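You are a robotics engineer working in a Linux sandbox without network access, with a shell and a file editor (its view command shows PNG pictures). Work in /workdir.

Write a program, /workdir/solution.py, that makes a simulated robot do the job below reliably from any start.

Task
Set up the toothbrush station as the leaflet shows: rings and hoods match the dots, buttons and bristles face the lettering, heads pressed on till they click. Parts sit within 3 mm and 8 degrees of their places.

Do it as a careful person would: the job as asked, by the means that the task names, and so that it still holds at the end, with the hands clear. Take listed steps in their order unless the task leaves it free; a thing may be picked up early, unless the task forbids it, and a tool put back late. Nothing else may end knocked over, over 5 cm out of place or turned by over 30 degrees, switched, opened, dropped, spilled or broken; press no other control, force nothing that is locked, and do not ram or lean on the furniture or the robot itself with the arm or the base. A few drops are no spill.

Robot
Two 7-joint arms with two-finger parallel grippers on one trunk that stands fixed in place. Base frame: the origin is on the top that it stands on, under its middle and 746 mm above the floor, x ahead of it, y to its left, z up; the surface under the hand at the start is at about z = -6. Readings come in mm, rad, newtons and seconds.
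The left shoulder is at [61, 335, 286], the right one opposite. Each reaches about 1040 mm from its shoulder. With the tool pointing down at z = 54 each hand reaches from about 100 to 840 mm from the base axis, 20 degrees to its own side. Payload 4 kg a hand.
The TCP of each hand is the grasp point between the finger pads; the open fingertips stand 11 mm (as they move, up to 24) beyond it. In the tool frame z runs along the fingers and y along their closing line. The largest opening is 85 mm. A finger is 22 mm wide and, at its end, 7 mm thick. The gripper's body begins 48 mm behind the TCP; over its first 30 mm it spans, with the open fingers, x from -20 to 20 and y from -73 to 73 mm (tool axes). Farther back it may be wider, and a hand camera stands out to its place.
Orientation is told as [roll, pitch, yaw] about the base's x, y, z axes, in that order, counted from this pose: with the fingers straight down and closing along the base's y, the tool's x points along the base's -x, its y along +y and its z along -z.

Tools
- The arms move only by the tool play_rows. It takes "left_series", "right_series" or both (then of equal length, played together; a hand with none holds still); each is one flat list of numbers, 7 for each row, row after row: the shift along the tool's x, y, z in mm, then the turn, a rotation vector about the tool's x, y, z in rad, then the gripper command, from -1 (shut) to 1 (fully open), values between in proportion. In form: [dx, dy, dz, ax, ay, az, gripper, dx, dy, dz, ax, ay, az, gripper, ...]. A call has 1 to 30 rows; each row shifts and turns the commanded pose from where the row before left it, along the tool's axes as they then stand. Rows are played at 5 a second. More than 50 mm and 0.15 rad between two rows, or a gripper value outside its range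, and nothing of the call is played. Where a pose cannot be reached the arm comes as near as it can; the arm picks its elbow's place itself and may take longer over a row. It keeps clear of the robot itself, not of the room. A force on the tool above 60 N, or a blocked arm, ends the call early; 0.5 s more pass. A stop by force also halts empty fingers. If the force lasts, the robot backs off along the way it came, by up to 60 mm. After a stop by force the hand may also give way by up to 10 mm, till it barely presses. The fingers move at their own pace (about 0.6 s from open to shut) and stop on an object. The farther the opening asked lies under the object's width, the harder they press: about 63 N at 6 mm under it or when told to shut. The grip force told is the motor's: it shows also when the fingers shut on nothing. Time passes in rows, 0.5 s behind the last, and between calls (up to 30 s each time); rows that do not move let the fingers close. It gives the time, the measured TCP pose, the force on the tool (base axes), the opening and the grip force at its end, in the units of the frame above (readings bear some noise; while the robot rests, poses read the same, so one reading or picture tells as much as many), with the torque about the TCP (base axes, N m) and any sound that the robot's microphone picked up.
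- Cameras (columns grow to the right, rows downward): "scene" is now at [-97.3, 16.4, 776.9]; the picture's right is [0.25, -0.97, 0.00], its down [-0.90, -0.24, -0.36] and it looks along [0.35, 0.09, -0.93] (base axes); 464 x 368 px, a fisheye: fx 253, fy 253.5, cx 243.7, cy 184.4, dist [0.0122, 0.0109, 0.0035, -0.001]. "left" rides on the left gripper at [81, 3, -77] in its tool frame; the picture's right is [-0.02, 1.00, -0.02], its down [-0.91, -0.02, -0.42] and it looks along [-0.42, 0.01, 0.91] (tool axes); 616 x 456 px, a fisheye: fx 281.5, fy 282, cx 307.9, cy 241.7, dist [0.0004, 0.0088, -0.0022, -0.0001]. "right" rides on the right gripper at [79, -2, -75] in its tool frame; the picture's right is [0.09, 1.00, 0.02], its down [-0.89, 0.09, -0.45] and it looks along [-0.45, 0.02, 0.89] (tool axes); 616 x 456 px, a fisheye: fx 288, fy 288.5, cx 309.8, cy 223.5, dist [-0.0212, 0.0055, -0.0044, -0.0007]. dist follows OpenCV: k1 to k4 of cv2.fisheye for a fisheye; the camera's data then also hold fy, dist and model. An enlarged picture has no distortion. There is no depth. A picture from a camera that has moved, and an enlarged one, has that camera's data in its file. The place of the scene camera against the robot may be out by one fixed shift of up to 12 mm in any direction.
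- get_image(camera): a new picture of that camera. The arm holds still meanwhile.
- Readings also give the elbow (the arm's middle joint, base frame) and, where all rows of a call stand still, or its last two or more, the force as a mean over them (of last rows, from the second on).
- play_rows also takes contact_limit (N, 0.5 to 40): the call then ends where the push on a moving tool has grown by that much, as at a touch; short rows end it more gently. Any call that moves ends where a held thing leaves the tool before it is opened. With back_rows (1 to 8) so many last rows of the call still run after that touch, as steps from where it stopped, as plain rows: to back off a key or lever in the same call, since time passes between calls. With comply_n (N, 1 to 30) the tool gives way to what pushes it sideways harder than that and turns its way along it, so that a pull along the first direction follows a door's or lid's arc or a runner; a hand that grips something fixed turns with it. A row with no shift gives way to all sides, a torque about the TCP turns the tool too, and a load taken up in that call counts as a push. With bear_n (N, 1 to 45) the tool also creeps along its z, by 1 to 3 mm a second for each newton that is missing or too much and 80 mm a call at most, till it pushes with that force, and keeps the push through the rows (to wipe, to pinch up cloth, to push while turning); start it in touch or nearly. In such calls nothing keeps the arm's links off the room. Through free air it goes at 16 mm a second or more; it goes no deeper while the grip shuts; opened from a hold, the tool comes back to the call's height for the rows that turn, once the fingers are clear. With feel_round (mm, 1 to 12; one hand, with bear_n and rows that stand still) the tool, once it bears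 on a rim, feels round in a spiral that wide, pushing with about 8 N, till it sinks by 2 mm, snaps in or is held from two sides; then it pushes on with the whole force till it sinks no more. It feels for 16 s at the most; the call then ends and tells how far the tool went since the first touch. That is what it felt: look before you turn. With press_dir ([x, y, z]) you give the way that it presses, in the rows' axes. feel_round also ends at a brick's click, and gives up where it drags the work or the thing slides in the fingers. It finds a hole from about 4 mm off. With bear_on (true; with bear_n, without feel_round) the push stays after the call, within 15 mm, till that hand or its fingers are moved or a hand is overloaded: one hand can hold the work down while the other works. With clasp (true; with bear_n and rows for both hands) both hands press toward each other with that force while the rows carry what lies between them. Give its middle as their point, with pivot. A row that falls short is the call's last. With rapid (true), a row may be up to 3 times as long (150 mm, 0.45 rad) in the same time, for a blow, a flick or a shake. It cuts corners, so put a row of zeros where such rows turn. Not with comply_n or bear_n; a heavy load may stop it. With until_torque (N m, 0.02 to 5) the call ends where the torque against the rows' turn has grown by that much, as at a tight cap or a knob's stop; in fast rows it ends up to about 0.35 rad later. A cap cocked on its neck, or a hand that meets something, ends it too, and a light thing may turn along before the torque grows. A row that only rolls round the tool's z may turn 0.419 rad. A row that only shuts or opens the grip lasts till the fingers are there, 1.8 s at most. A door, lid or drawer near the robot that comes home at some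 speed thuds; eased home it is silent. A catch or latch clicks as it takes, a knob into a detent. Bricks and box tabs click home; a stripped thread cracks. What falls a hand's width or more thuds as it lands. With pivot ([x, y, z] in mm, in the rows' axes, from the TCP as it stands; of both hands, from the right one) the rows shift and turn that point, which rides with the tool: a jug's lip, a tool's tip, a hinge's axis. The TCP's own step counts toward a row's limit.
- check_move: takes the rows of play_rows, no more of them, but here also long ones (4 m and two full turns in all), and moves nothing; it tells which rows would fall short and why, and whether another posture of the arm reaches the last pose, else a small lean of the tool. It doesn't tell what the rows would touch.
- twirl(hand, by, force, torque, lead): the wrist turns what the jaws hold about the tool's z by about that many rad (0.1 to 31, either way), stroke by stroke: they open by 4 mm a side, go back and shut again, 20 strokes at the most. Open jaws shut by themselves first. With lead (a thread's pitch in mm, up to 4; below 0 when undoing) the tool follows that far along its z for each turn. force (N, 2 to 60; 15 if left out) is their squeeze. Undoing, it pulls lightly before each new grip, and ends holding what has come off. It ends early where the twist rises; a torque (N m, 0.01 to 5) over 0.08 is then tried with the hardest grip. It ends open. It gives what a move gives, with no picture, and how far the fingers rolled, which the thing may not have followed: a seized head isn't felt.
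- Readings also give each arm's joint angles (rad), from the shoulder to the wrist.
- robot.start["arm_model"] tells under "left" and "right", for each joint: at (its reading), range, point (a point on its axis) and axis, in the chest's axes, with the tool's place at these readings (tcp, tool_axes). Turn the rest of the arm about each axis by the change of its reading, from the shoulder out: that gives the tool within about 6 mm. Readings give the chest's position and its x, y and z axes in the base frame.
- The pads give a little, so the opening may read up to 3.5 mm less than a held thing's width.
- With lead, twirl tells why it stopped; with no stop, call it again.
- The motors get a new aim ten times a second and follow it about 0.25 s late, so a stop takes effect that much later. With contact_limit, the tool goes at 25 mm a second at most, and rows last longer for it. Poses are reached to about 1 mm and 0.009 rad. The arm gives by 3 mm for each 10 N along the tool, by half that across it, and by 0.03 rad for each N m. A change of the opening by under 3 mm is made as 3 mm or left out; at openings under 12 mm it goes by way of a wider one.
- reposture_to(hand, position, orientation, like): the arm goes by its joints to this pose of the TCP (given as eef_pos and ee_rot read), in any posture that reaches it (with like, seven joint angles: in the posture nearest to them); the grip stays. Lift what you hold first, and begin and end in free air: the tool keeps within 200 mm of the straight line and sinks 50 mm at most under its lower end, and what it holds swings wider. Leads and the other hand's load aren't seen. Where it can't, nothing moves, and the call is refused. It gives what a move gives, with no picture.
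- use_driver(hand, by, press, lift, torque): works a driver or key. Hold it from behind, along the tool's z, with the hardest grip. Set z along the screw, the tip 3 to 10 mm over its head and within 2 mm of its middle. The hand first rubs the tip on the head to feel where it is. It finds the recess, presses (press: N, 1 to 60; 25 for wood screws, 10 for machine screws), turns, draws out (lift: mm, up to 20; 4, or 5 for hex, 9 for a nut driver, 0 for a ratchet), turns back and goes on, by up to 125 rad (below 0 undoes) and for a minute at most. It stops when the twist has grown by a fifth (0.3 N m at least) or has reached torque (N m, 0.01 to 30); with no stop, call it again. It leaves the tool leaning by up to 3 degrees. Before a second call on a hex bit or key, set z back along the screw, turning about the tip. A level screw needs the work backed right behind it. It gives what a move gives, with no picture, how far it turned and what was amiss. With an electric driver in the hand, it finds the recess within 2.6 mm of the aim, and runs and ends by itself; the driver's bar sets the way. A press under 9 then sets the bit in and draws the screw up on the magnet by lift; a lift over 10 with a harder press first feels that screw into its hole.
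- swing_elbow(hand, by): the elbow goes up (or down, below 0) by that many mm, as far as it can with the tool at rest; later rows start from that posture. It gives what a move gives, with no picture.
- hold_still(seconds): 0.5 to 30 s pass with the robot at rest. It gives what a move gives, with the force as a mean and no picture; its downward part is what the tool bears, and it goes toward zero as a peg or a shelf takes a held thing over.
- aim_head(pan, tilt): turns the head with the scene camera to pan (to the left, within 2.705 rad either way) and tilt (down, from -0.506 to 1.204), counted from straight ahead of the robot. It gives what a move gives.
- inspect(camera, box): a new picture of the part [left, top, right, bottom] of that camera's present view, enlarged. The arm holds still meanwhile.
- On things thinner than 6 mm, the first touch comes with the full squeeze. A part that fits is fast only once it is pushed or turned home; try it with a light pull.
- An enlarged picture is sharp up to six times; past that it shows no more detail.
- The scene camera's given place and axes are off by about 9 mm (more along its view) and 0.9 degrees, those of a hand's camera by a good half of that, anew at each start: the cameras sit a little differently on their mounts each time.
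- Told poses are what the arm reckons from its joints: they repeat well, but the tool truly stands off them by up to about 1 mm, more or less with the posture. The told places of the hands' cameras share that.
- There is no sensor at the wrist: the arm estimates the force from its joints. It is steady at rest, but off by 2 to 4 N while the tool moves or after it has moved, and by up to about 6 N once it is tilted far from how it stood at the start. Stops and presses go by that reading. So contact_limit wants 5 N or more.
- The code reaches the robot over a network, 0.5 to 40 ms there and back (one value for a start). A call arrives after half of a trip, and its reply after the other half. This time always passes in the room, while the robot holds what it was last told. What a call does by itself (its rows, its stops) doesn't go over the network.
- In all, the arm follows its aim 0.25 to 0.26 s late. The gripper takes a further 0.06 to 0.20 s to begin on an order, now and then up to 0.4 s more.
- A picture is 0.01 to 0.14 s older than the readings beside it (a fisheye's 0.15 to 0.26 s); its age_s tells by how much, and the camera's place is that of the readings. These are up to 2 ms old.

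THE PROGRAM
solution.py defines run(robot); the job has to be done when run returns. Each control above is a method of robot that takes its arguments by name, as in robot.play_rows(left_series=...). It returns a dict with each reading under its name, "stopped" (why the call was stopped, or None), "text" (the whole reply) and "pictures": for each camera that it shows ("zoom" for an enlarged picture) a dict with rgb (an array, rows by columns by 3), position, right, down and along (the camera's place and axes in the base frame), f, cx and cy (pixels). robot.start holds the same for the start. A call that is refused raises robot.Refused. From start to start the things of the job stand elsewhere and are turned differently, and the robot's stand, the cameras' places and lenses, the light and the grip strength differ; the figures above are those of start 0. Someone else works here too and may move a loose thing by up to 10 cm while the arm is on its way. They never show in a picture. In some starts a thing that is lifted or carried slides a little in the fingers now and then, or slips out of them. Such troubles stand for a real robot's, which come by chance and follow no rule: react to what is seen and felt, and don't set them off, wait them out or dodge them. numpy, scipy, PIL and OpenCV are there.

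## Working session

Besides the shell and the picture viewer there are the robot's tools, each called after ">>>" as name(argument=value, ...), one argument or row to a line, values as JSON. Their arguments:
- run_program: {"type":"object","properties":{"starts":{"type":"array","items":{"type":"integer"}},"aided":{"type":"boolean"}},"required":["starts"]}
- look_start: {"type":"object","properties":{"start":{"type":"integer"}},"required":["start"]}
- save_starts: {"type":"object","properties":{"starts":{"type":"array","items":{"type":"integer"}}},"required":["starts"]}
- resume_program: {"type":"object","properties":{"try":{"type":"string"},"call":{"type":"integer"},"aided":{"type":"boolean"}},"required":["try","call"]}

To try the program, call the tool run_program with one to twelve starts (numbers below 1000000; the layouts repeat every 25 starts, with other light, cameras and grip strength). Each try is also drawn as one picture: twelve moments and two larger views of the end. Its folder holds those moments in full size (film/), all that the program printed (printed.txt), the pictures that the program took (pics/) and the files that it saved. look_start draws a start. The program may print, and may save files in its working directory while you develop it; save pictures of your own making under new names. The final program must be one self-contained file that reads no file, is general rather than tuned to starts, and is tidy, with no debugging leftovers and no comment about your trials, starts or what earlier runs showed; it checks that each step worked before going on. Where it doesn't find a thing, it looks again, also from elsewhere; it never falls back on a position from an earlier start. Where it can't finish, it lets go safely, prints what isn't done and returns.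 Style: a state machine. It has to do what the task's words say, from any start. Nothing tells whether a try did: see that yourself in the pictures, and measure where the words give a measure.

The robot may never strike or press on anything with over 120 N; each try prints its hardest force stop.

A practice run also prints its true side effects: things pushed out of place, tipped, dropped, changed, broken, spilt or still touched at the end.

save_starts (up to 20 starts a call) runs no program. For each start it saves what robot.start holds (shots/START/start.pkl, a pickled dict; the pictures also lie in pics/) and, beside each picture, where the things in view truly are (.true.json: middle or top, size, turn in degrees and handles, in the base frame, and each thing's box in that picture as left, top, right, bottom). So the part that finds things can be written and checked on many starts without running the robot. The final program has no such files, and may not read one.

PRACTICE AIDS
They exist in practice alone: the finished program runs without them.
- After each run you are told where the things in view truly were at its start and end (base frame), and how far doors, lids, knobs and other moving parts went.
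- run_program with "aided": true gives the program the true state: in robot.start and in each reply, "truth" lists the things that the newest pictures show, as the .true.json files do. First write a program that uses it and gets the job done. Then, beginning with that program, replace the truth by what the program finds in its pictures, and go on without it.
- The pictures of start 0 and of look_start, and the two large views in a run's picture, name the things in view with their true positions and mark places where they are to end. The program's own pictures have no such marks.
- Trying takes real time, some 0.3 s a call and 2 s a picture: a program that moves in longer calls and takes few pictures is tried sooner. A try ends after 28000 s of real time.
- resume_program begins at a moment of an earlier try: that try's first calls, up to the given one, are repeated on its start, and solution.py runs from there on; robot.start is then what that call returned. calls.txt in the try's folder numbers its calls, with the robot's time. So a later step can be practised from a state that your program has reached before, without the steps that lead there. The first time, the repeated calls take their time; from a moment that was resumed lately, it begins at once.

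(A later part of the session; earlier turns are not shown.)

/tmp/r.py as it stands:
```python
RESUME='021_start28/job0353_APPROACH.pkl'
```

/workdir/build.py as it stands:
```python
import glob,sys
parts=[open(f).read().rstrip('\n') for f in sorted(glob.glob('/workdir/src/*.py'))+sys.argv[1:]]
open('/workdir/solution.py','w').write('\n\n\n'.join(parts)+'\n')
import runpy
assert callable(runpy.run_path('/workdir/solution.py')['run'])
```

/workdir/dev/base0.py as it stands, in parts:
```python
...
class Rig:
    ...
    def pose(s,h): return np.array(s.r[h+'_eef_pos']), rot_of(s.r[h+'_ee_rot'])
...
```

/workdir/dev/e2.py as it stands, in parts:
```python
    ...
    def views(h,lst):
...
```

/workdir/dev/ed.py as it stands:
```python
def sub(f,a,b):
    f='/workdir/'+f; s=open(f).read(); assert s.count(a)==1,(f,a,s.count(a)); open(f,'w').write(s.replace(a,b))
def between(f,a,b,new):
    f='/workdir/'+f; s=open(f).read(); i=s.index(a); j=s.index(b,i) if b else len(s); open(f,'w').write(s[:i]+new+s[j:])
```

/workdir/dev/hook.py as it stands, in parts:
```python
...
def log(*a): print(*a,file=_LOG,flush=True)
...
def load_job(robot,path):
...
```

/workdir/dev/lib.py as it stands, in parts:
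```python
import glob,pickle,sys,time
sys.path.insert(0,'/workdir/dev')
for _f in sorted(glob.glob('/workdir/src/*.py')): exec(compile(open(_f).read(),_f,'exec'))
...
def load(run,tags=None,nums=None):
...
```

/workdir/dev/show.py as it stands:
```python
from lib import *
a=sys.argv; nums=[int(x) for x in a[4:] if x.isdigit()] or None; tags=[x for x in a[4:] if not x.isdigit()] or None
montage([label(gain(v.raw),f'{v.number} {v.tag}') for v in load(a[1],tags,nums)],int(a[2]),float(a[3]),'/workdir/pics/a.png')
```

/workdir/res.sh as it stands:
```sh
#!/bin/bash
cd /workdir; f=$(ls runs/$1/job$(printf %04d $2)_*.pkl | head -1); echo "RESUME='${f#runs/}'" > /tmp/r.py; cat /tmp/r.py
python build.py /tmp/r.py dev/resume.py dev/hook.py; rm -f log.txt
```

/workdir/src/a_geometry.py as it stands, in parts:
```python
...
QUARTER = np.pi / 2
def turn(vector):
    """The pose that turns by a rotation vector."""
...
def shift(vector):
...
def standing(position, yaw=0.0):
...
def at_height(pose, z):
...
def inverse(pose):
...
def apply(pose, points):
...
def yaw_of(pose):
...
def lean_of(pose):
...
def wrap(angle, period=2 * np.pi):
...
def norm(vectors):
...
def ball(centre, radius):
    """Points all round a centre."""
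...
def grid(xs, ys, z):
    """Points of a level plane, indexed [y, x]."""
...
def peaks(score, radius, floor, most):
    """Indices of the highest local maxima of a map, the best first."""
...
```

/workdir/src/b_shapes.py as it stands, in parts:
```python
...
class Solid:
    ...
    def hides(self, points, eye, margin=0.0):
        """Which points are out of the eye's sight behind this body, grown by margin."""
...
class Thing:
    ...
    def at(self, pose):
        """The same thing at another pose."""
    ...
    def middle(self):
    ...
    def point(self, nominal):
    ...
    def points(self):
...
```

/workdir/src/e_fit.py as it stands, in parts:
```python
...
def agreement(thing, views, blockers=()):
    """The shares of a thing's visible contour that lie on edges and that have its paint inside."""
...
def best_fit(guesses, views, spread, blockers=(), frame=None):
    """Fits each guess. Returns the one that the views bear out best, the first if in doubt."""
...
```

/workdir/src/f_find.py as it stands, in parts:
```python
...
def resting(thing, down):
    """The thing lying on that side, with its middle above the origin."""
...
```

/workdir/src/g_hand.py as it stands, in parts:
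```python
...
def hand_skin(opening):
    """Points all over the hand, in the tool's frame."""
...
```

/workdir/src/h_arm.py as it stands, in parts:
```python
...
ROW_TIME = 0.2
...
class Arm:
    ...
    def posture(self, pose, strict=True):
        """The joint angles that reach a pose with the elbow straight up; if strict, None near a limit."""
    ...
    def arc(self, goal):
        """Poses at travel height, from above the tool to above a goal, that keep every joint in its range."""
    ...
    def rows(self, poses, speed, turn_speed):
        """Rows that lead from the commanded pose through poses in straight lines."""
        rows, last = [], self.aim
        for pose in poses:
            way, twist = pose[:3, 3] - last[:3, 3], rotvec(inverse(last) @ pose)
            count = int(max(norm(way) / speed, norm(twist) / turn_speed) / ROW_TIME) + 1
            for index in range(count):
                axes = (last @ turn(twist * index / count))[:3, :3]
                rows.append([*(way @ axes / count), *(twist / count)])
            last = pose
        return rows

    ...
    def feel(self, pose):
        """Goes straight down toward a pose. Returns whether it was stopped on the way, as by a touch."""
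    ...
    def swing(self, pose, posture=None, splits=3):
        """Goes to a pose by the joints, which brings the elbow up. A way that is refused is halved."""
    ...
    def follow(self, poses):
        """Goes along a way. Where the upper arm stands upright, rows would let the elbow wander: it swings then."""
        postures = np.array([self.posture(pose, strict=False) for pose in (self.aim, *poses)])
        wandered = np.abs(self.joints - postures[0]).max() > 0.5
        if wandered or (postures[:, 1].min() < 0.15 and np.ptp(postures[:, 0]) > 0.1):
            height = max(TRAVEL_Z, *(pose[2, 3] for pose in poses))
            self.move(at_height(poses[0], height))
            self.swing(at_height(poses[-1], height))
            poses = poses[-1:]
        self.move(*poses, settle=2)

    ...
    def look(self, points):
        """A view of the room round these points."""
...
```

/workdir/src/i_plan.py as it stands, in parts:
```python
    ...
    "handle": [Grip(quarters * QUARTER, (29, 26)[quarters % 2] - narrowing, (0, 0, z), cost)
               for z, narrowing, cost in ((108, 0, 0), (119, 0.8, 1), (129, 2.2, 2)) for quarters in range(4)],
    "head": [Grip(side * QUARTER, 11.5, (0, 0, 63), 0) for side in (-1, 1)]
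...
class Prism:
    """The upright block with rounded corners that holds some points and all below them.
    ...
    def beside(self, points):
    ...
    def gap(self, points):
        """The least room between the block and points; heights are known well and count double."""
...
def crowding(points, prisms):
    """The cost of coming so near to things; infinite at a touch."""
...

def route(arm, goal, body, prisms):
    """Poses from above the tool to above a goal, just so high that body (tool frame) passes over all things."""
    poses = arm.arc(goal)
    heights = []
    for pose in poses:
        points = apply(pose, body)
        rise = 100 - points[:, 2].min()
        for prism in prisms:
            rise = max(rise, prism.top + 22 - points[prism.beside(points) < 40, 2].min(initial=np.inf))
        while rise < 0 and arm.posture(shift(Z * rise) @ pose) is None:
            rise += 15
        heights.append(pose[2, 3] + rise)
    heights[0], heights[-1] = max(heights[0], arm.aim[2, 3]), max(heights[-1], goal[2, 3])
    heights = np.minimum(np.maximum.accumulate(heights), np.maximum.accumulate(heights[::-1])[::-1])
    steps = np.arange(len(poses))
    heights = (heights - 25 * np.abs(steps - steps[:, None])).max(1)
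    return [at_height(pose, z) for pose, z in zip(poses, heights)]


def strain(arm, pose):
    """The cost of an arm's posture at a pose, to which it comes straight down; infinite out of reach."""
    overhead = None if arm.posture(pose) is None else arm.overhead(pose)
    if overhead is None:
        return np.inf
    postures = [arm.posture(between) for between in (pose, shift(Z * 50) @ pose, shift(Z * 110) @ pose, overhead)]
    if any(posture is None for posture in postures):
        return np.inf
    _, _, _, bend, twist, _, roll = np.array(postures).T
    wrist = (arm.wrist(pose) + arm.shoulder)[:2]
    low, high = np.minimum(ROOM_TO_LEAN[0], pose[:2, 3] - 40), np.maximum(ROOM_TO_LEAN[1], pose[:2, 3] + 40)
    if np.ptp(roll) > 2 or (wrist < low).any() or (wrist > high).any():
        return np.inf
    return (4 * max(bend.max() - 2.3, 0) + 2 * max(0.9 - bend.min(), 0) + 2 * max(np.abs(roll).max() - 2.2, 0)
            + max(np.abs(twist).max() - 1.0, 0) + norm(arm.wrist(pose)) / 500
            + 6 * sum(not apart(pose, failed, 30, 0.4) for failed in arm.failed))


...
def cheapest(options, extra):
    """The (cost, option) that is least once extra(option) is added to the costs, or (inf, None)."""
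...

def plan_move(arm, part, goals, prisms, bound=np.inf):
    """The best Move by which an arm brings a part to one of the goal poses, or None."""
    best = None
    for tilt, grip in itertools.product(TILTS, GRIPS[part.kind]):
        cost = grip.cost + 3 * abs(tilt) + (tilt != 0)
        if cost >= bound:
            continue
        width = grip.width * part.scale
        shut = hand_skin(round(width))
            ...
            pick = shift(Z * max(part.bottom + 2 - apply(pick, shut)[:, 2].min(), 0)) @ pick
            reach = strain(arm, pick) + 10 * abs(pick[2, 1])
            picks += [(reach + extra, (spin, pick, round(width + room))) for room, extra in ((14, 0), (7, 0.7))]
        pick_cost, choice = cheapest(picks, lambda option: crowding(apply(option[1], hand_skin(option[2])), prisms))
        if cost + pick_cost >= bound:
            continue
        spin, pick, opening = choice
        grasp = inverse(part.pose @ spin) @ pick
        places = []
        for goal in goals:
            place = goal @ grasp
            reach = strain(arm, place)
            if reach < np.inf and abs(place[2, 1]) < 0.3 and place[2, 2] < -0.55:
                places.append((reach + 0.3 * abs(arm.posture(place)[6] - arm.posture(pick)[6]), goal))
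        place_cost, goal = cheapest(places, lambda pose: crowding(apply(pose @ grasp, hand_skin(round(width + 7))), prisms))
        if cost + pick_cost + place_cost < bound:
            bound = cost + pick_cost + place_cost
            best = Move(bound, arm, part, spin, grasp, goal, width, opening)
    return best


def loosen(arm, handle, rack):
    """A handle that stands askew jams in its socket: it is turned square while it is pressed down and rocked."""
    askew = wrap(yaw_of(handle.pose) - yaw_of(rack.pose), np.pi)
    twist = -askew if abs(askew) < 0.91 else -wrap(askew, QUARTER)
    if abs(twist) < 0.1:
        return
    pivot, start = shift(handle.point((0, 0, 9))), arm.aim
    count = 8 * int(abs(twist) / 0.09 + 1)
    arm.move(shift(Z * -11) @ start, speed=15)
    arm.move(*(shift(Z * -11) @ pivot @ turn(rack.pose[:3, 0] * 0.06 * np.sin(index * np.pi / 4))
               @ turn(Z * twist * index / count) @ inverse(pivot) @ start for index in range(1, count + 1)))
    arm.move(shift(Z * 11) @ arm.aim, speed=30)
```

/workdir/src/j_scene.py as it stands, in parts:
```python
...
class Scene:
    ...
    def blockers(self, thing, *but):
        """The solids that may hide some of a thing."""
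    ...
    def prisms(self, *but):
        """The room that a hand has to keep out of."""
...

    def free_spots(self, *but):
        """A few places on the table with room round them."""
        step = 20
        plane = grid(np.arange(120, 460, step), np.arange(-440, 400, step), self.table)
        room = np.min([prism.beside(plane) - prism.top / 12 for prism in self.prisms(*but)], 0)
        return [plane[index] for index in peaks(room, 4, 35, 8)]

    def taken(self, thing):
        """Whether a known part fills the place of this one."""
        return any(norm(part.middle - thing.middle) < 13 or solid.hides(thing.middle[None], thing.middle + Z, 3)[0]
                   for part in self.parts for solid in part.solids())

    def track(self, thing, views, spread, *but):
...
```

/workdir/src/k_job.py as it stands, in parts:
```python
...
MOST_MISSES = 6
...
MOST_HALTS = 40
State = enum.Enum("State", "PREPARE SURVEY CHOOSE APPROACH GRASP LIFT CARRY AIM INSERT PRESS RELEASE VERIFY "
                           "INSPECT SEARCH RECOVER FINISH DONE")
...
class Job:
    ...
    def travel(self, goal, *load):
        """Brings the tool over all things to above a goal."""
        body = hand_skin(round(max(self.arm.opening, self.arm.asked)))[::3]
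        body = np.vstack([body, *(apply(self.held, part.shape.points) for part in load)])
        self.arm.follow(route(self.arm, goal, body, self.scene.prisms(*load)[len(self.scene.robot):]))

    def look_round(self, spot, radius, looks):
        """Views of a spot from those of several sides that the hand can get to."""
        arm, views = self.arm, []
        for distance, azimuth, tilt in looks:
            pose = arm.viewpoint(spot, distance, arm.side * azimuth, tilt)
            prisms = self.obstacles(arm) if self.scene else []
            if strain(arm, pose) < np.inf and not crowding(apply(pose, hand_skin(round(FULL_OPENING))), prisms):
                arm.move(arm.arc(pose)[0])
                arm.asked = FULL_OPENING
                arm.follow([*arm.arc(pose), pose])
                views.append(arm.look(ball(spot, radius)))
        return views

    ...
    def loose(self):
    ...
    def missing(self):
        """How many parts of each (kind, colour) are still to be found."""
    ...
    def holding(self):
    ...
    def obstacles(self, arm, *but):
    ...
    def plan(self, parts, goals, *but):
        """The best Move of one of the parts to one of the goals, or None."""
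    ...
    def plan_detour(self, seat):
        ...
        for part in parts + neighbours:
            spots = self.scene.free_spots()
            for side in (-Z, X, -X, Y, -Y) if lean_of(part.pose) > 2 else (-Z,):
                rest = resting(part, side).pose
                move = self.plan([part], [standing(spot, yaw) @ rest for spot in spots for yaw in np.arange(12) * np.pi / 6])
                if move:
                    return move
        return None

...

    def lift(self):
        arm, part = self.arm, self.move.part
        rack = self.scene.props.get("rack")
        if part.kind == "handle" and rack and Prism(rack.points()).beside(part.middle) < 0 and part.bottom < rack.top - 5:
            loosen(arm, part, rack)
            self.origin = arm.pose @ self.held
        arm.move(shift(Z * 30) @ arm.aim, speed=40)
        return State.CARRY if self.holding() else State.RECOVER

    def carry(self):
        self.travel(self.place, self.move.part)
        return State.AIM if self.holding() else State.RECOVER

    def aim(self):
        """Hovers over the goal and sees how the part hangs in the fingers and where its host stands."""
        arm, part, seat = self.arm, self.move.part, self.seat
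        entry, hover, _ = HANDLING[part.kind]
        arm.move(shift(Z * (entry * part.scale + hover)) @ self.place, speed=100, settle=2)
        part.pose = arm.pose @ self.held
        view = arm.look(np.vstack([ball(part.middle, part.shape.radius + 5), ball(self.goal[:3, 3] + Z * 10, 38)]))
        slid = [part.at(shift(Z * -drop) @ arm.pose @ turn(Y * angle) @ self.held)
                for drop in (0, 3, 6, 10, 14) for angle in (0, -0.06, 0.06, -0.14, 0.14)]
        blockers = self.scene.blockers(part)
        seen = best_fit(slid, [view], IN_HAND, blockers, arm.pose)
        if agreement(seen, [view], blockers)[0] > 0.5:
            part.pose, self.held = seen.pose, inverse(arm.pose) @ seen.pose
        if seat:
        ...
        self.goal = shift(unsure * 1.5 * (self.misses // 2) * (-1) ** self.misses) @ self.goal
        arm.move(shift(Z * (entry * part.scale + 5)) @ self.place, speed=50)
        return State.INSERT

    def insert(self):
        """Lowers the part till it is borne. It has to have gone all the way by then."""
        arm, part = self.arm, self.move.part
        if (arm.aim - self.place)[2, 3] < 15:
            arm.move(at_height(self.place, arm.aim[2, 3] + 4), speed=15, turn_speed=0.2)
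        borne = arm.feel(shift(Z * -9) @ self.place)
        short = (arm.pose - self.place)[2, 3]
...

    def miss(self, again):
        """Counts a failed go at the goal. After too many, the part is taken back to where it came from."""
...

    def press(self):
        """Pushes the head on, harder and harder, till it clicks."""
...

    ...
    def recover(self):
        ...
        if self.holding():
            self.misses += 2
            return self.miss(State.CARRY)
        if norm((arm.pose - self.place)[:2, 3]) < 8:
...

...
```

```bash
cd /workdir && cat > /tmp/ed2.py <<'EOF'
import sys; sys.path.insert(0,'/workdir/dev')
from ed import *
sub('src/h_arm.py','''            self.swing(at_height(poses[-1], height))
            poses = poses[-1:]
''','''            with contextlib.suppress(self.robot.Refused):
                self.swing(at_height(poses[-1], height))
            poses = [*(at_height(pose, height) for pose in self.arc(poses[-1])), poses[-1]]
''')
sub('src/h_arm.py','count = int(max(norm(way) / speed, norm(twist) / turn_speed) / ROW_TIME) + 1','count = int(max(norm(way) / speed, norm(twist) / turn_speed) / ROW_TIME + 0.999)')
sub('src/i_plan.py','''    postures = [arm.posture(between) for between in (pose, shift(Z * 50) @ pose, shift(Z * 110) @ pose, overhead)]
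''','''    above = [at_height(pose, min(pose[2, 3] + rise, 290)) for rise in (50, 110)]
    postures = [arm.posture(between) for between in (pose, *above, overhead)]
''')
sub('src/i_plan.py','((108, 0, 0), (119, 0.8, 1), (129, 2.2, 2))','((105, 0, 0), (119, 0.8, 1.5), (129, 2.2, 3))')
between('src/i_plan.py','def loosen',None,'''def rock(arm, foot, axis, cycles, twist=0.0, rise=0.0, swivel=0.0):
    """Rocks a held handle about an axis through its foot while turning it, raising it or swivelling it to and fro."""
    arm.move(*(shift(foot + Z * rise * share) @ turn(axis * 0.06 * np.sin(2 * np.pi * cycles * share))
               @ turn(Z * (twist * share + swivel * np.sin(6 * np.pi * share))) @ shift(-foot) @ arm.aim
               for share in np.linspace(0, 1, 8 * cycles + 1)))


def loosen(arm, handle, rack):
    """A handle that stands askew jams in its socket: it is turned square while it is pressed down and rocked."""
    askew = wrap(yaw_of(handle.pose) - yaw_of(rack.pose), np.pi)
    twist = -askew if abs(askew) < 0.91 else -wrap(askew, QUARTER)
    if abs(twist) > 0.1:
        arm.move(shift(Z * -11) @ arm.aim, speed=15)
        rock(arm, handle.point((0, 0, -2)), rack.pose[:3, 0], int(abs(twist) / 0.09 + 1), twist=twist)
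        arm.move(shift(Z * 11) @ arm.aim, speed=30)
''')
sub('src/j_scene.py','''        """Whether a known part fills the place of this one."""
        return any(norm(part.middle - thing.middle) < 13 or solid.hides(thing.middle[None], thing.middle + Z, 3)[0]
                   for part in self.parts for solid in part.solids())
''','''        """Whether a known part or the robot fills the place of this one."""
        solids = self.robot + [solid for part in self.parts for solid in part.solids()]
        return (any(norm(part.middle - thing.middle) < 13 for part in self.parts)
                or any(solid.hides(thing.middle[None], thing.middle + Z, 3)[0] for solid in solids))

    def rack_of(self, part):
        """The rack, if this part stands in it."""
        rack = self.props.get("rack")
        return rack if rack and Prism(rack.points()).gap(part.point([(0, 0, 5)])) < 0 else None

    def rack_rose(self, view, handle, rise):
        """Whether a view shows that the rack came along with a handle that was raised so far."""
        rack = self.props["rack"]
        foot = handle.pose[:3, 3]
        ends = rack.point([(-117, 0, 0), (117, 0, 0)])
        hinge = ends[norm(ends - foot).argmax()]
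        tipped = shift(hinge) @ turn(np.cross(foot - hinge, Z) * rise / norm(foot - hinge) ** 2) @ shift(-hinge)
        guesses = [rack, rack.at(tipped @ rack.pose), rack.at(shift(Z * rise) @ rack.pose)]
        seen = best_fit(guesses, [view], (2, 2, 1, 0.02, 0.01, 0.03), self.blockers(rack), shift(foot))
        return (apply(seen.pose @ inverse(rack.pose), foot) - foot)[2] > rise / 2
''')
between('src/k_job.py','    def lift(self)','    def carry(self)','''    def lift(self):
        """Raises the part. A handle is drawn by stages; if the rack comes along, it is put back and worked loose."""
        arm, part = self.arm, self.move.part
        rack = self.scene.rack_of(part)
        if not rack:
            arm.move(shift(Z * 30) @ arm.aim, speed=40)
            return State.CARRY if self.holding() else State.RECOVER
        loosen(arm, part, rack)
        start, self.origin = arm.aim, arm.pose @ self.held
        if self.misses:
            rock(arm, part.point((0, 0, 9)), rack.pose[:3, 0], 12, rise=20, swivel=0.12)
        for rise in (24, 34) if self.misses else (12, 30):
            arm.move(shift(Z * rise) @ start, speed=30, settle=1)
            part.pose = arm.pose @ self.held
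            if not self.holding():
                return State.RECOVER
            if self.scene.rack_rose(arm.look(rack.points()), part, rise):
                arm.feel(start)
                part.pose = self.origin
                return self.miss(State.LIFT, 2)
        self.misses = 0
        return State.CARRY

''')
sub('src/k_job.py','''                for drop in (0, 3, 6, 10, 14) for angle in (0, -0.06, 0.06, -0.14, 0.14)]''','''                for drop in (0, 3, 6, 10, 14) for angle in (0, -0.07, 0.07, -0.16, 0.16)]''')
sub('src/k_job.py','if agreement(seen, [view], blockers)[0] > 0.5:','if agreement(seen, [view], blockers)[0] > 0.6:')
sub('src/k_job.py','''        arm.move(shift(Z * (entry * part.scale + 5)) @ self.place, speed=50)
        return State.INSERT
''','''        return State.INSERT
''')
sub('src/k_job.py','''        if (arm.aim - self.place)[2, 3] < 15:
            arm.move(at_height(self.place, arm.aim[2, 3] + 4), speed=15, turn_speed=0.2)
''','''        arm.move(at_height(self.place, max(arm.aim[2, 3], self.place[2, 3] + 4)), speed=25, turn_speed=0.2)
''')
between('src/k_job.py','    def miss(self','    def press(self)','''    def miss(self, again, weight=1):
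        """Counts a failed go. After too many, the part is set down: on a free spot, or where it came from."""
        self.misses += weight
        if self.misses < MOST_MISSES:
            return again
        arm, part = self.arm, self.move.part
        arm.failed.append(arm.pose)
        stuck = again is State.LIFT or not self.seat
        self.seat, self.goal, self.misses = None, arm.pose @ self.held if stuck else self.origin, 0
        if stuck:
            return State.INSERT
        goal = plan_place(arm, self.scene.free_poses(part, -Z), inverse(self.held), self.move.width, arm.pose,
                          self.obstacles(arm, part))[1]
        self.goal = self.goal if goal is None else goal
        return State.CARRY

''')
sub('src/k_job.py','''            self.misses += 2
            return self.miss(State.CARRY)''','''            return self.miss(State.CARRY, 3)''')
sub('src/k_job.py','''            spots = self.scene.free_spots()
            for side in (-Z, X, -X, Y, -Y) if lean_of(part.pose) > 2 else (-Z,):
                rest = resting(part, side).pose
                move = self.plan([part], [standing(spot, yaw) @ rest for spot in spots for yaw in np.arange(12) * np.pi / 6])
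''','''            for side in (-Z, X, -X, Y, -Y) if lean_of(part.pose) > 2 else (-Z,):
                move = self.plan([part], self.scene.free_poses(part, side))
''')
between('src/j_scene.py','    def free_spots','    def taken','''    def free_poses(self, part, side):
        """Poses of a part resting on that side, at a few places on the table with room round them."""
        plane = grid(np.arange(120, 460, 20), np.arange(-440, 400, 20), self.table)
        room = np.min([prism.beside(plane) - prism.top / 12 for prism in self.prisms()], 0)
        rest = resting(part, side).pose
        return [standing(plane[index], yaw) @ rest for index in peaks(room, 4, 35, 8) for yaw in np.arange(12) * np.pi / 6]

''')
between('src/i_plan.py','        places = []\n','        if cost + pick_cost + place_cost','''        place_cost, goal = plan_place(arm, goals, grasp, width, pick, prisms)
''')
sub('src/i_plan.py','def plan_move(','''def plan_place(arm, goals, grasp, width, pick, prisms):
    """The (cost, goal) at which a part that is held so can best be let go, or (inf, None)."""
    places = []
    for goal in goals:
        place = goal @ grasp
        reach = strain(arm, place)
        if reach < np.inf and abs(place[2, 1]) < 0.3 and place[2, 2] < -0.55:
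            places.append((reach + 0.3 * abs(arm.posture(place)[6] - arm.posture(pick, strict=False)[6]), goal))
    return cheapest(places, lambda goal: crowding(apply(goal @ grasp, hand_skin(round(width + 7))), prisms))


def plan_move(''')
sub('src/k_job.py','''                arm.follow([*arm.arc(pose), pose])
                views.append(arm.look(ball(spot, 400)))''','''                arm.move(*arm.arc(pose), pose, settle=2)
                views.append(arm.look(ball(spot, 400)))''')
EOF
python /tmp/ed2.py && ls runs/023_start28/job038* && ./res.sh 023_start28 382
```

```text
runs/023_start28/job0382_APPROACH.pkl
runs/023_start28/job0382_CHOOSE.pkl
RESUME='023_start28/job0382_APPROACH.pkl'
```

```bash
cd /workdir && cat > dev/resume.py <<'EOF'
def run(robot):
    j=load_job(robot,RESUME); state=State[RESUME.split('_')[-1][:-4]]; n=0
    while state is not State.DONE:
        n+=state is State.CHOOSE
        if n>LIMIT: break
        try: state=getattr(j,state.name.lower())()
        except (Halted,robot.Refused):
            j.halts+=1; state=State.RECOVER if j.halts<MOST_HALTS else State.FINISH
EOF
cat > res.sh <<'EOF'
#!/bin/bash
# res.sh RUN CALL [number of CHOOSE states to run]
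cd /workdir; f=$(ls runs/$1/job$(printf %04d $2)_*.pkl | head -1); echo "RESUME='${f#runs/}'; LIMIT=${3:-999}" > /tmp/r.py; cat /tmp/r.py
python build.py /tmp/r.py dev/resume.py dev/hook.py; rm -f log.txt
EOF
cat > lg.sh <<'EOF'
#!/bin/bash
# lg.sh RUN [width]: short log
grep -E '^( \*|==|!!|wall)|REFUSED' /workdir/runs/$1/log.txt | cut -c1-${2:-200}
EOF
cat > calls.sh <<'EOF'
#!/bin/bash
# calls.sh RUN FROM TO
awk -v a=$2 -v b=$3 '{ if (match($0,/#[0-9]+/)) n=substr($0,RSTART+1,RLENGTH-1)+0; if (n>=a && n<=b) print }' /workdir/runs/$1/log.txt | grep -v '^     err' | grep -v '^ =' | cut -c1-${4:-200}
EOF
chmod +x *.sh; ./res.sh 023_start28 382 0
```

```text
RESUME='023_start28/job0382_APPROACH.pkl'; LIMIT=0
```

>>> resume_program(
  try="023_start28",
  call=382,
  aided=true,
)

```text
start 28: the program ran to its end; ended at 688 s after 28 calls; force stops 0; side effects: none; picture: runs/024_start28/film.png
truly, at the start (base frame, mm): toothbrush handle middle [270.0, 347.0, 78.0], turned 2.0 degrees; red ring middle [385.0, -374.0, 2.0], turned -33.0 degrees; red hood middle [125.0, -417.0, 11.0], turned -162.0 degrees; toothbrush handle middle [261.0, 296.0, 78.0], turned -14.0 degrees; yellow ring middle [405.0, -512.0, 2.0], turned -131.0 degrees; yellow hood middle [241.0, -332.0, 21.0], turned -86.0 degrees; toothbrush handle middle [252.0, 244.0, 78.0], turned -177.0 degrees; green ring middle [515.0, -394.0, 2.0], turned 11.0 degrees; green hood middle [108.0, -139.0, 11.0], turned 119.0 degrees; toothbrush handle middle [242.0, 193.0, 78.0], turned -19.0 degrees; blue ring middle [323.0, -556.0, 2.0], turned 160.0 degrees; blue hood middle [377.0, -324.0, 11.0], turned -83.0 degrees; rinsing beaker middle [103.0, 224.0, 34.0], turned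 131.0 degrees; rinsing beaker middle [351.0, 235.0, 34.0], turned -23.0 degrees; floss tray middle [11.0, -199.0, 14.0], turned -109.0 degrees; sand timer middle [456.0, 294.0, 31.0], turned -102.0 degrees
truly, at the end (base frame, mm): toothbrush handle middle [285.0, -130.0, 84.0], turned -100.0 degrees; red ring middle [385.0, -374.0, 2.0], turned -33.0 degrees; red hood middle [125.0, -417.0, 11.0], turned -162.0 degrees; toothbrush handle middle [292.0, -85.0, 84.0], turned -102.0 degrees; yellow ring middle [405.0, -512.0, 2.0], turned -131.0 degrees; yellow hood middle [241.0, -332.0, 21.0], turned -86.0 degrees; toothbrush handle middle [300.0, -39.0, 84.0], turned -95.0 degrees; green ring middle [515.0, -394.0, 2.0], turned 11.0 degrees; green hood middle [108.0, -139.0, 11.0], turned 119.0 degrees; toothbrush handle middle [275.0, 130.0, 78.0], turned -13.0 degrees; blue ring middle [323.0, -556.0, 2.0], turned 160.0 degrees; blue hood middle [377.0, -324.0, 11.0], turned -83.0 degrees; rinsing beaker middle [289.0, 66.0, 45.0], turned 63.0 degrees; rinsing beaker middle [250.0, -182.0, 45.0], turned -77.0 degrees; floss tray middle [241.0, -25.0, 25.0], turned -99.0 degrees; sand timer middle [225.0, -119.0, 42.0], turned -180.0 degrees
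```

```bash
cd /workdir && ./calls.sh 024_start28 388 420 190; python dev/show.py 024_start28 3 0.55 LIFT AIM
```

```text
   look #388 APPROACH handle
 * track handle True [1.08 0.58 0.16] 0.0° [0.52 0.85]  TRUTH-err [-0.   0.  -0.3] -5.7° tilt 3
>> GRASP #388
   #389 643.5 play 1  l [247.4, 238.6, 183.4] [-0.004, -0.654, 1.438] F [2.8, 2.7, -0.3] Tz 0.13 o 35.6 0.1 q [1.0, 0.3, -0.0, 2.2, 0.4, 1.2, 0.4]  
   #390 646.2 play 11 {'contact_limit': 8} l [247.9, 237.6, 133.5] [-0.004, -0.654, 1.438] F [3.3, 1.5, 1.0] Tz 0.39 o 35.6 0.1 q [1.0, 0.5, -0.0, 2.2, 0.5, 1.0, 0.3]  
   #391 647.6 play 1  l [248.0, 237.6, 133.4] [-0.007, -0.646, 1.44] F [3.0, 1.9, 1.4] Tz 0.36 o 22.3 54.4 q [1.0, 0.5, -0.0, 2.2, 0.5, 1.0, 0.3]  
>> LIFT #391
   #392 648.7 play 3  l [247.8, 237.5, 145.7] [-0.007, -0.646, 1.44] F [2.2, 2.5, -3.4] Tz 0.19 o 22.3 54.1 q [1.0, 0.4, -0.0, 2.2, 0.5, 1.1, 0.3]  
   look #393 LIFT handle
   #394 650.1 play 3 {'contact_limit': 8} l [247.9, 237.9, 137.6] [-0.007, -0.649, 1.442] F [1.8, 2.3, -0.1] Tz 0.28 o 22.3 54.0 q [1.0, 0.4, -0.0, 2.2, 0.5, 1.0, 0.3] stopped in row 3 (left
>> LIFT #394
   #395 656.6 play 30  l [240.1, 239.1, 143.4] [-0.084, -0.647, 1.441] F [2.5, 1.8, -0.6] Tz 0.32 o 22.3 53.2 q [1.1, 0.4, -0.0, 2.3, 0.5, 1.0, 0.2]  
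   #396 663.1 play 30  l [246.8, 238.1, 150.5] [-0.012, -0.649, 1.36] F [1.0, 1.2, -0.7] Tz 0.2 o 22.3 53.3 q [1.1, 0.4, -0.0, 2.3, 0.5, 1.1, 0.3]  
   #397 669.6 play 30  l [253.4, 236.4, 156.0] [0.061, -0.64, 1.287] F [0.6, 2.5, -0.8] Tz 0.2 o 22.3 53.6 q [1.0, 0.4, -0.0, 2.2, 0.5, 1.1, 0.5]  
   #398 671.3 play 6  l [247.5, 237.6, 157.6] [-0.009, -0.649, 1.444] F [0.4, 1.1, -0.6] Tz 0.33 o 22.3 53.1 q [1.0, 0.4, -0.0, 2.2, 0.4, 1.1, 0.4]  
   #399 672.2 play 2  l [247.5, 236.6, 161.5] [-0.01, -0.648, 1.442] F [0.9, 1.7, -1.4] Tz 0.4 o 22.3 53.4 q [1.0, 0.4, -0.0, 2.2, 0.4, 1.1, 0.4]  
   look #400 LIFT handle
   #401 673.5 play 3  l [247.2, 239.4, 171.8] [-0.011, -0.649, 1.444] F [0.6, 1.3, -1.6] Tz 0.17 o 22.3 54.0 q [1.0, 0.4, -0.0, 2.2, 0.4, 1.2, 0.4]  
   look #402 LIFT handle
>> CARRY #402
   #403 677.6 play 17  l [309.5, -40.6, 311.4] [0.0, -0.557, 2.979] F [0.0, 0.2, -2.5] Tz 0.27 o 22.3 53.4 q [0.9, 0.7, 0.2, 1.0, -0.4, 1.9, -0.5]  
>> AIM #403
   #404 679.5 play 7  l [308.8, -40.6, 223.3] [0.002, -0.651, 2.979] F [0.9, -0.7, -1.3] Tz 0.17 o 22.3 53.6 q [0.8, 0.8, 0.2, 1.2, -0.4, 1.8, -0.5]  
   look #405 AIM handle
 * aim handle foot [ 0.79 -3.65 -0.66] rot [ 0.75  0.47 -0.95] [0.87 0.92]  TRUTH-err [ 0.4  1.5 -0.3] -4.9° tilt 1 goal [-0.22  1.86 -0.39]
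>> INSERT #405
   #406 680.6 play 1  l [308.8, -39.4, 223.3] [0.026, -0.656, 2.957] F [1.3, -2.6, -1.2] Tz -0.12 o 22.3 53.2 q [0.8, 0.8, 0.2, 1.2, -0.4, 1.8, -0.4]  
   #407 684.9 play 19 {'contact_limit': 8} l [308.9, -39.8, 138.3] [0.025, -0.658, 2.957] F [1.8, -0.8, 1.9] Tz -0.06 o 22.0 52.9 q [0.8, 0.9, 0.2, 1.3, -0.5, 1.6, -0.4] stopped in row 19 (l
 * insert handle [0.06 0.44 0.37] RELEASE clicks 0
>> RELEASE #407
   #408 686.0 play 1  l [308.9, -39.8, 138.2] [0.025, -0.658, 2.957] F [1.9, -0.8, 1.8] Tz -0.04 o 28.8 0.0 q [0.8, 0.9, 0.2, 1.3, -0.5, 1.6, -0.4]  
   #409 687.8 play 6  l [308.6, -39.8, 194.0] [0.024, -0.656, 2.957] F [2.0, 0.1, -2.1] Tz 0.07 o 28.8 0.1 q [0.8, 0.8, 0.2, 1.2, -0.4, 1.7, -0.4]  
>> VERIFY #409
   look #410 VERIFY handle
 * track handle True [-0.33  0.31  0.07] 0.0° [0.83 0.93]  TRUTH-err [-0.4  1.2 -0.6] -4.3° tilt 0
wall 47.464292764663696 cpu 2.016586052
```

View /workdir/pics/a.png

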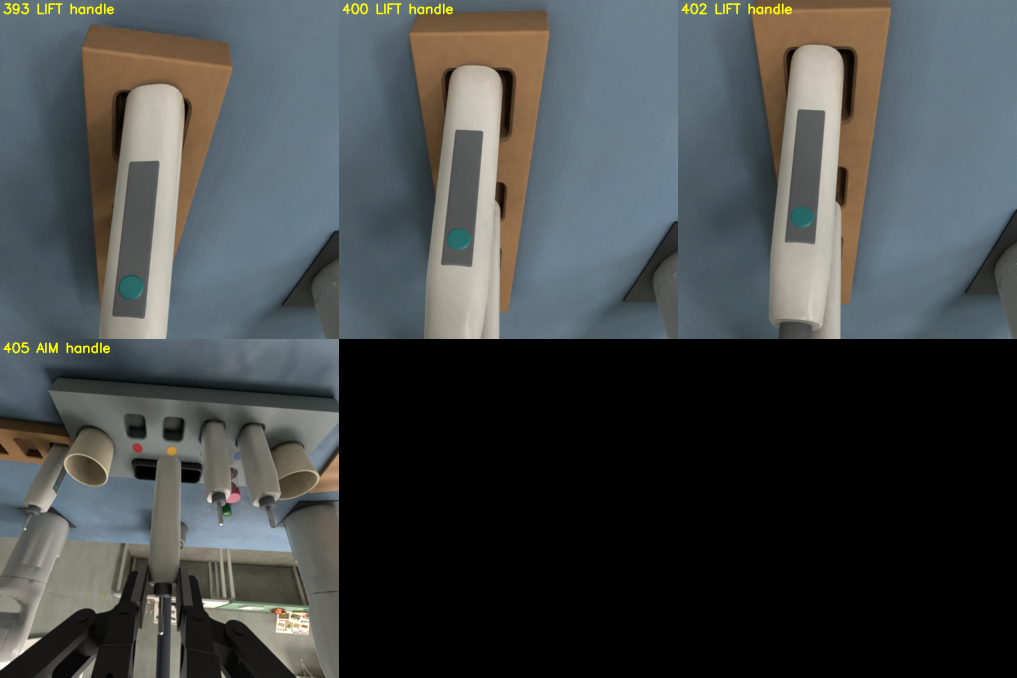

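```bash
cd /workdir && python dev/show.py 023_start28 4 0.46 355 360 362 364 377 382 386 388; python - <<'EOF'
import sys; sys.path.insert(0,'/workdir/dev')
from lib import *
for run,nums in (('023_start28',[342,355,364,377,382,386,388]),('024_start28',[386,388,393,400,402,405])):
  for v in load(run,nums=nums):
    print(v.number,[(t['centre'],t['yaw'],t['tilt']) for t in v.truth if 'handle' in t['name'] and t['centre'][1]>0])
EOF
```

```text
342 [([252.0, 244.0, 78.0], -179.0, 0), ([244.0, 210.0, 88.0], 0.0, 19)]
355 [([251.0, 245.0, 79.0], 180.0, 1), ([244.0, 210.0, 88.0], 0.0, 20)]
364 [([251.0, 245.0, 79.0], 180.0, 1), ([244.0, 210.0, 88.0], 0.0, 20)]
377 [([249.0, 246.0, 79.0], 178.0, 3), ([244.0, 211.0, 88.0], 2.0, 20)]
382 [([249.0, 246.0, 79.0], 178.0, 3), ([244.0, 211.0, 88.0], 2.0, 20)]
386 [([249.0, 246.0, 79.0], 178.0, 3), ([244.0, 211.0, 88.0], 2.0, 20)]
388 [([249.0, 246.0, 79.0], 178.0, 3), ([244.0, 211.0, 88.0], 2.0, 20)]
386 [([249.0, 246.0, 79.0], 178.0, 3), ([244.0, 211.0, 88.0], 2.0, 20)]
388 [([249.0, 246.0, 79.0], 178.0, 3), ([244.0, 211.0, 88.0], 2.0, 20)]
393 [([249.0, 246.0, 91.0], 178.0, 2), ([244.0, 211.0, 96.0], 2.0, 19)]
400 [([249.0, 245.0, 107.0], 178.0, 2), ([252.0, 209.0, 89.0], -6.0, 16)]
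402 [([249.0, 248.0, 117.0], 178.0, 2), ([252.0, 211.0, 88.0], -6.0, 17)]
405 [([275.0, 130.0, 78.0], -13.0, 0)]
```

View /workdir/pics/a.png

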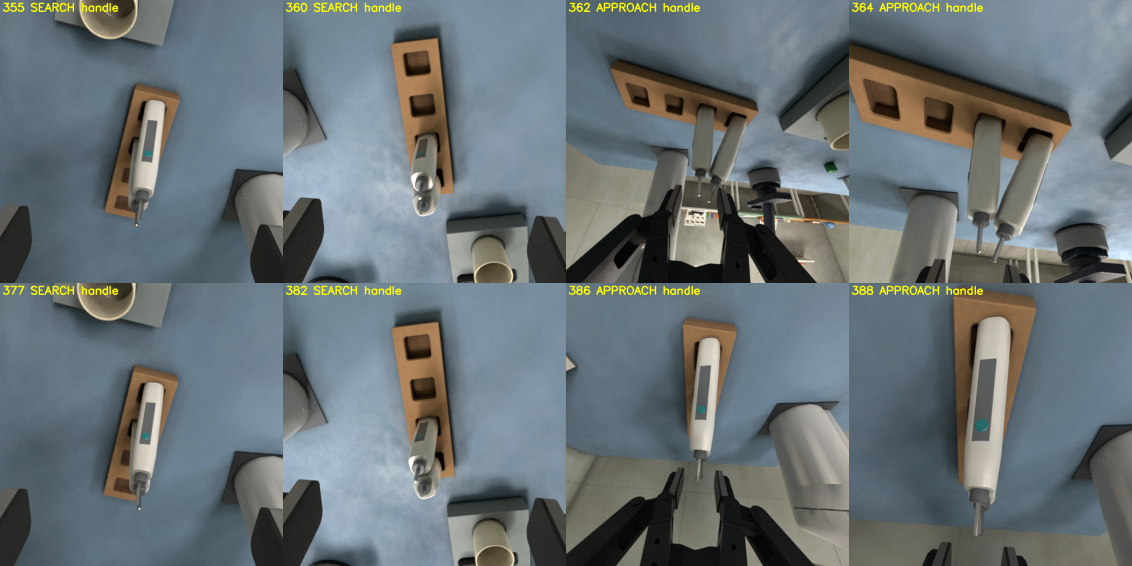

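```bash
cd /workdir && cat > /tmp/ed3.py <<'EOF'
import sys; sys.path.insert(0,'/workdir/dev')
from ed import *
sub('src/i_plan.py','def route(arm, goal, body, prisms):','def route(arm, goal, body, prisms, least):')
sub('src/i_plan.py','rise = 100 - points[:, 2].min()','rise = least - points[:, 2].min()')
sub('src/k_job.py','''        """Brings the tool over all things to above a goal."""''','''        """Brings the tool over all things to above a goal; higher while some part is unaccounted for."""''')
sub('src/k_job.py','''        self.arm.follow(route(self.arm, goal, body, self.scene.prisms(*load)[len(self.scene.robot):]))''','''        prisms = self.scene.prisms(*load)[len(self.scene.robot):]
        self.arm.follow(route(self.arm, goal, body, prisms, 185 if self.missing() else 100))''')
EOF
python /tmp/ed3.py && python build.py dev/hook.py; rm -f log.txt
```

```text
(no output)
```

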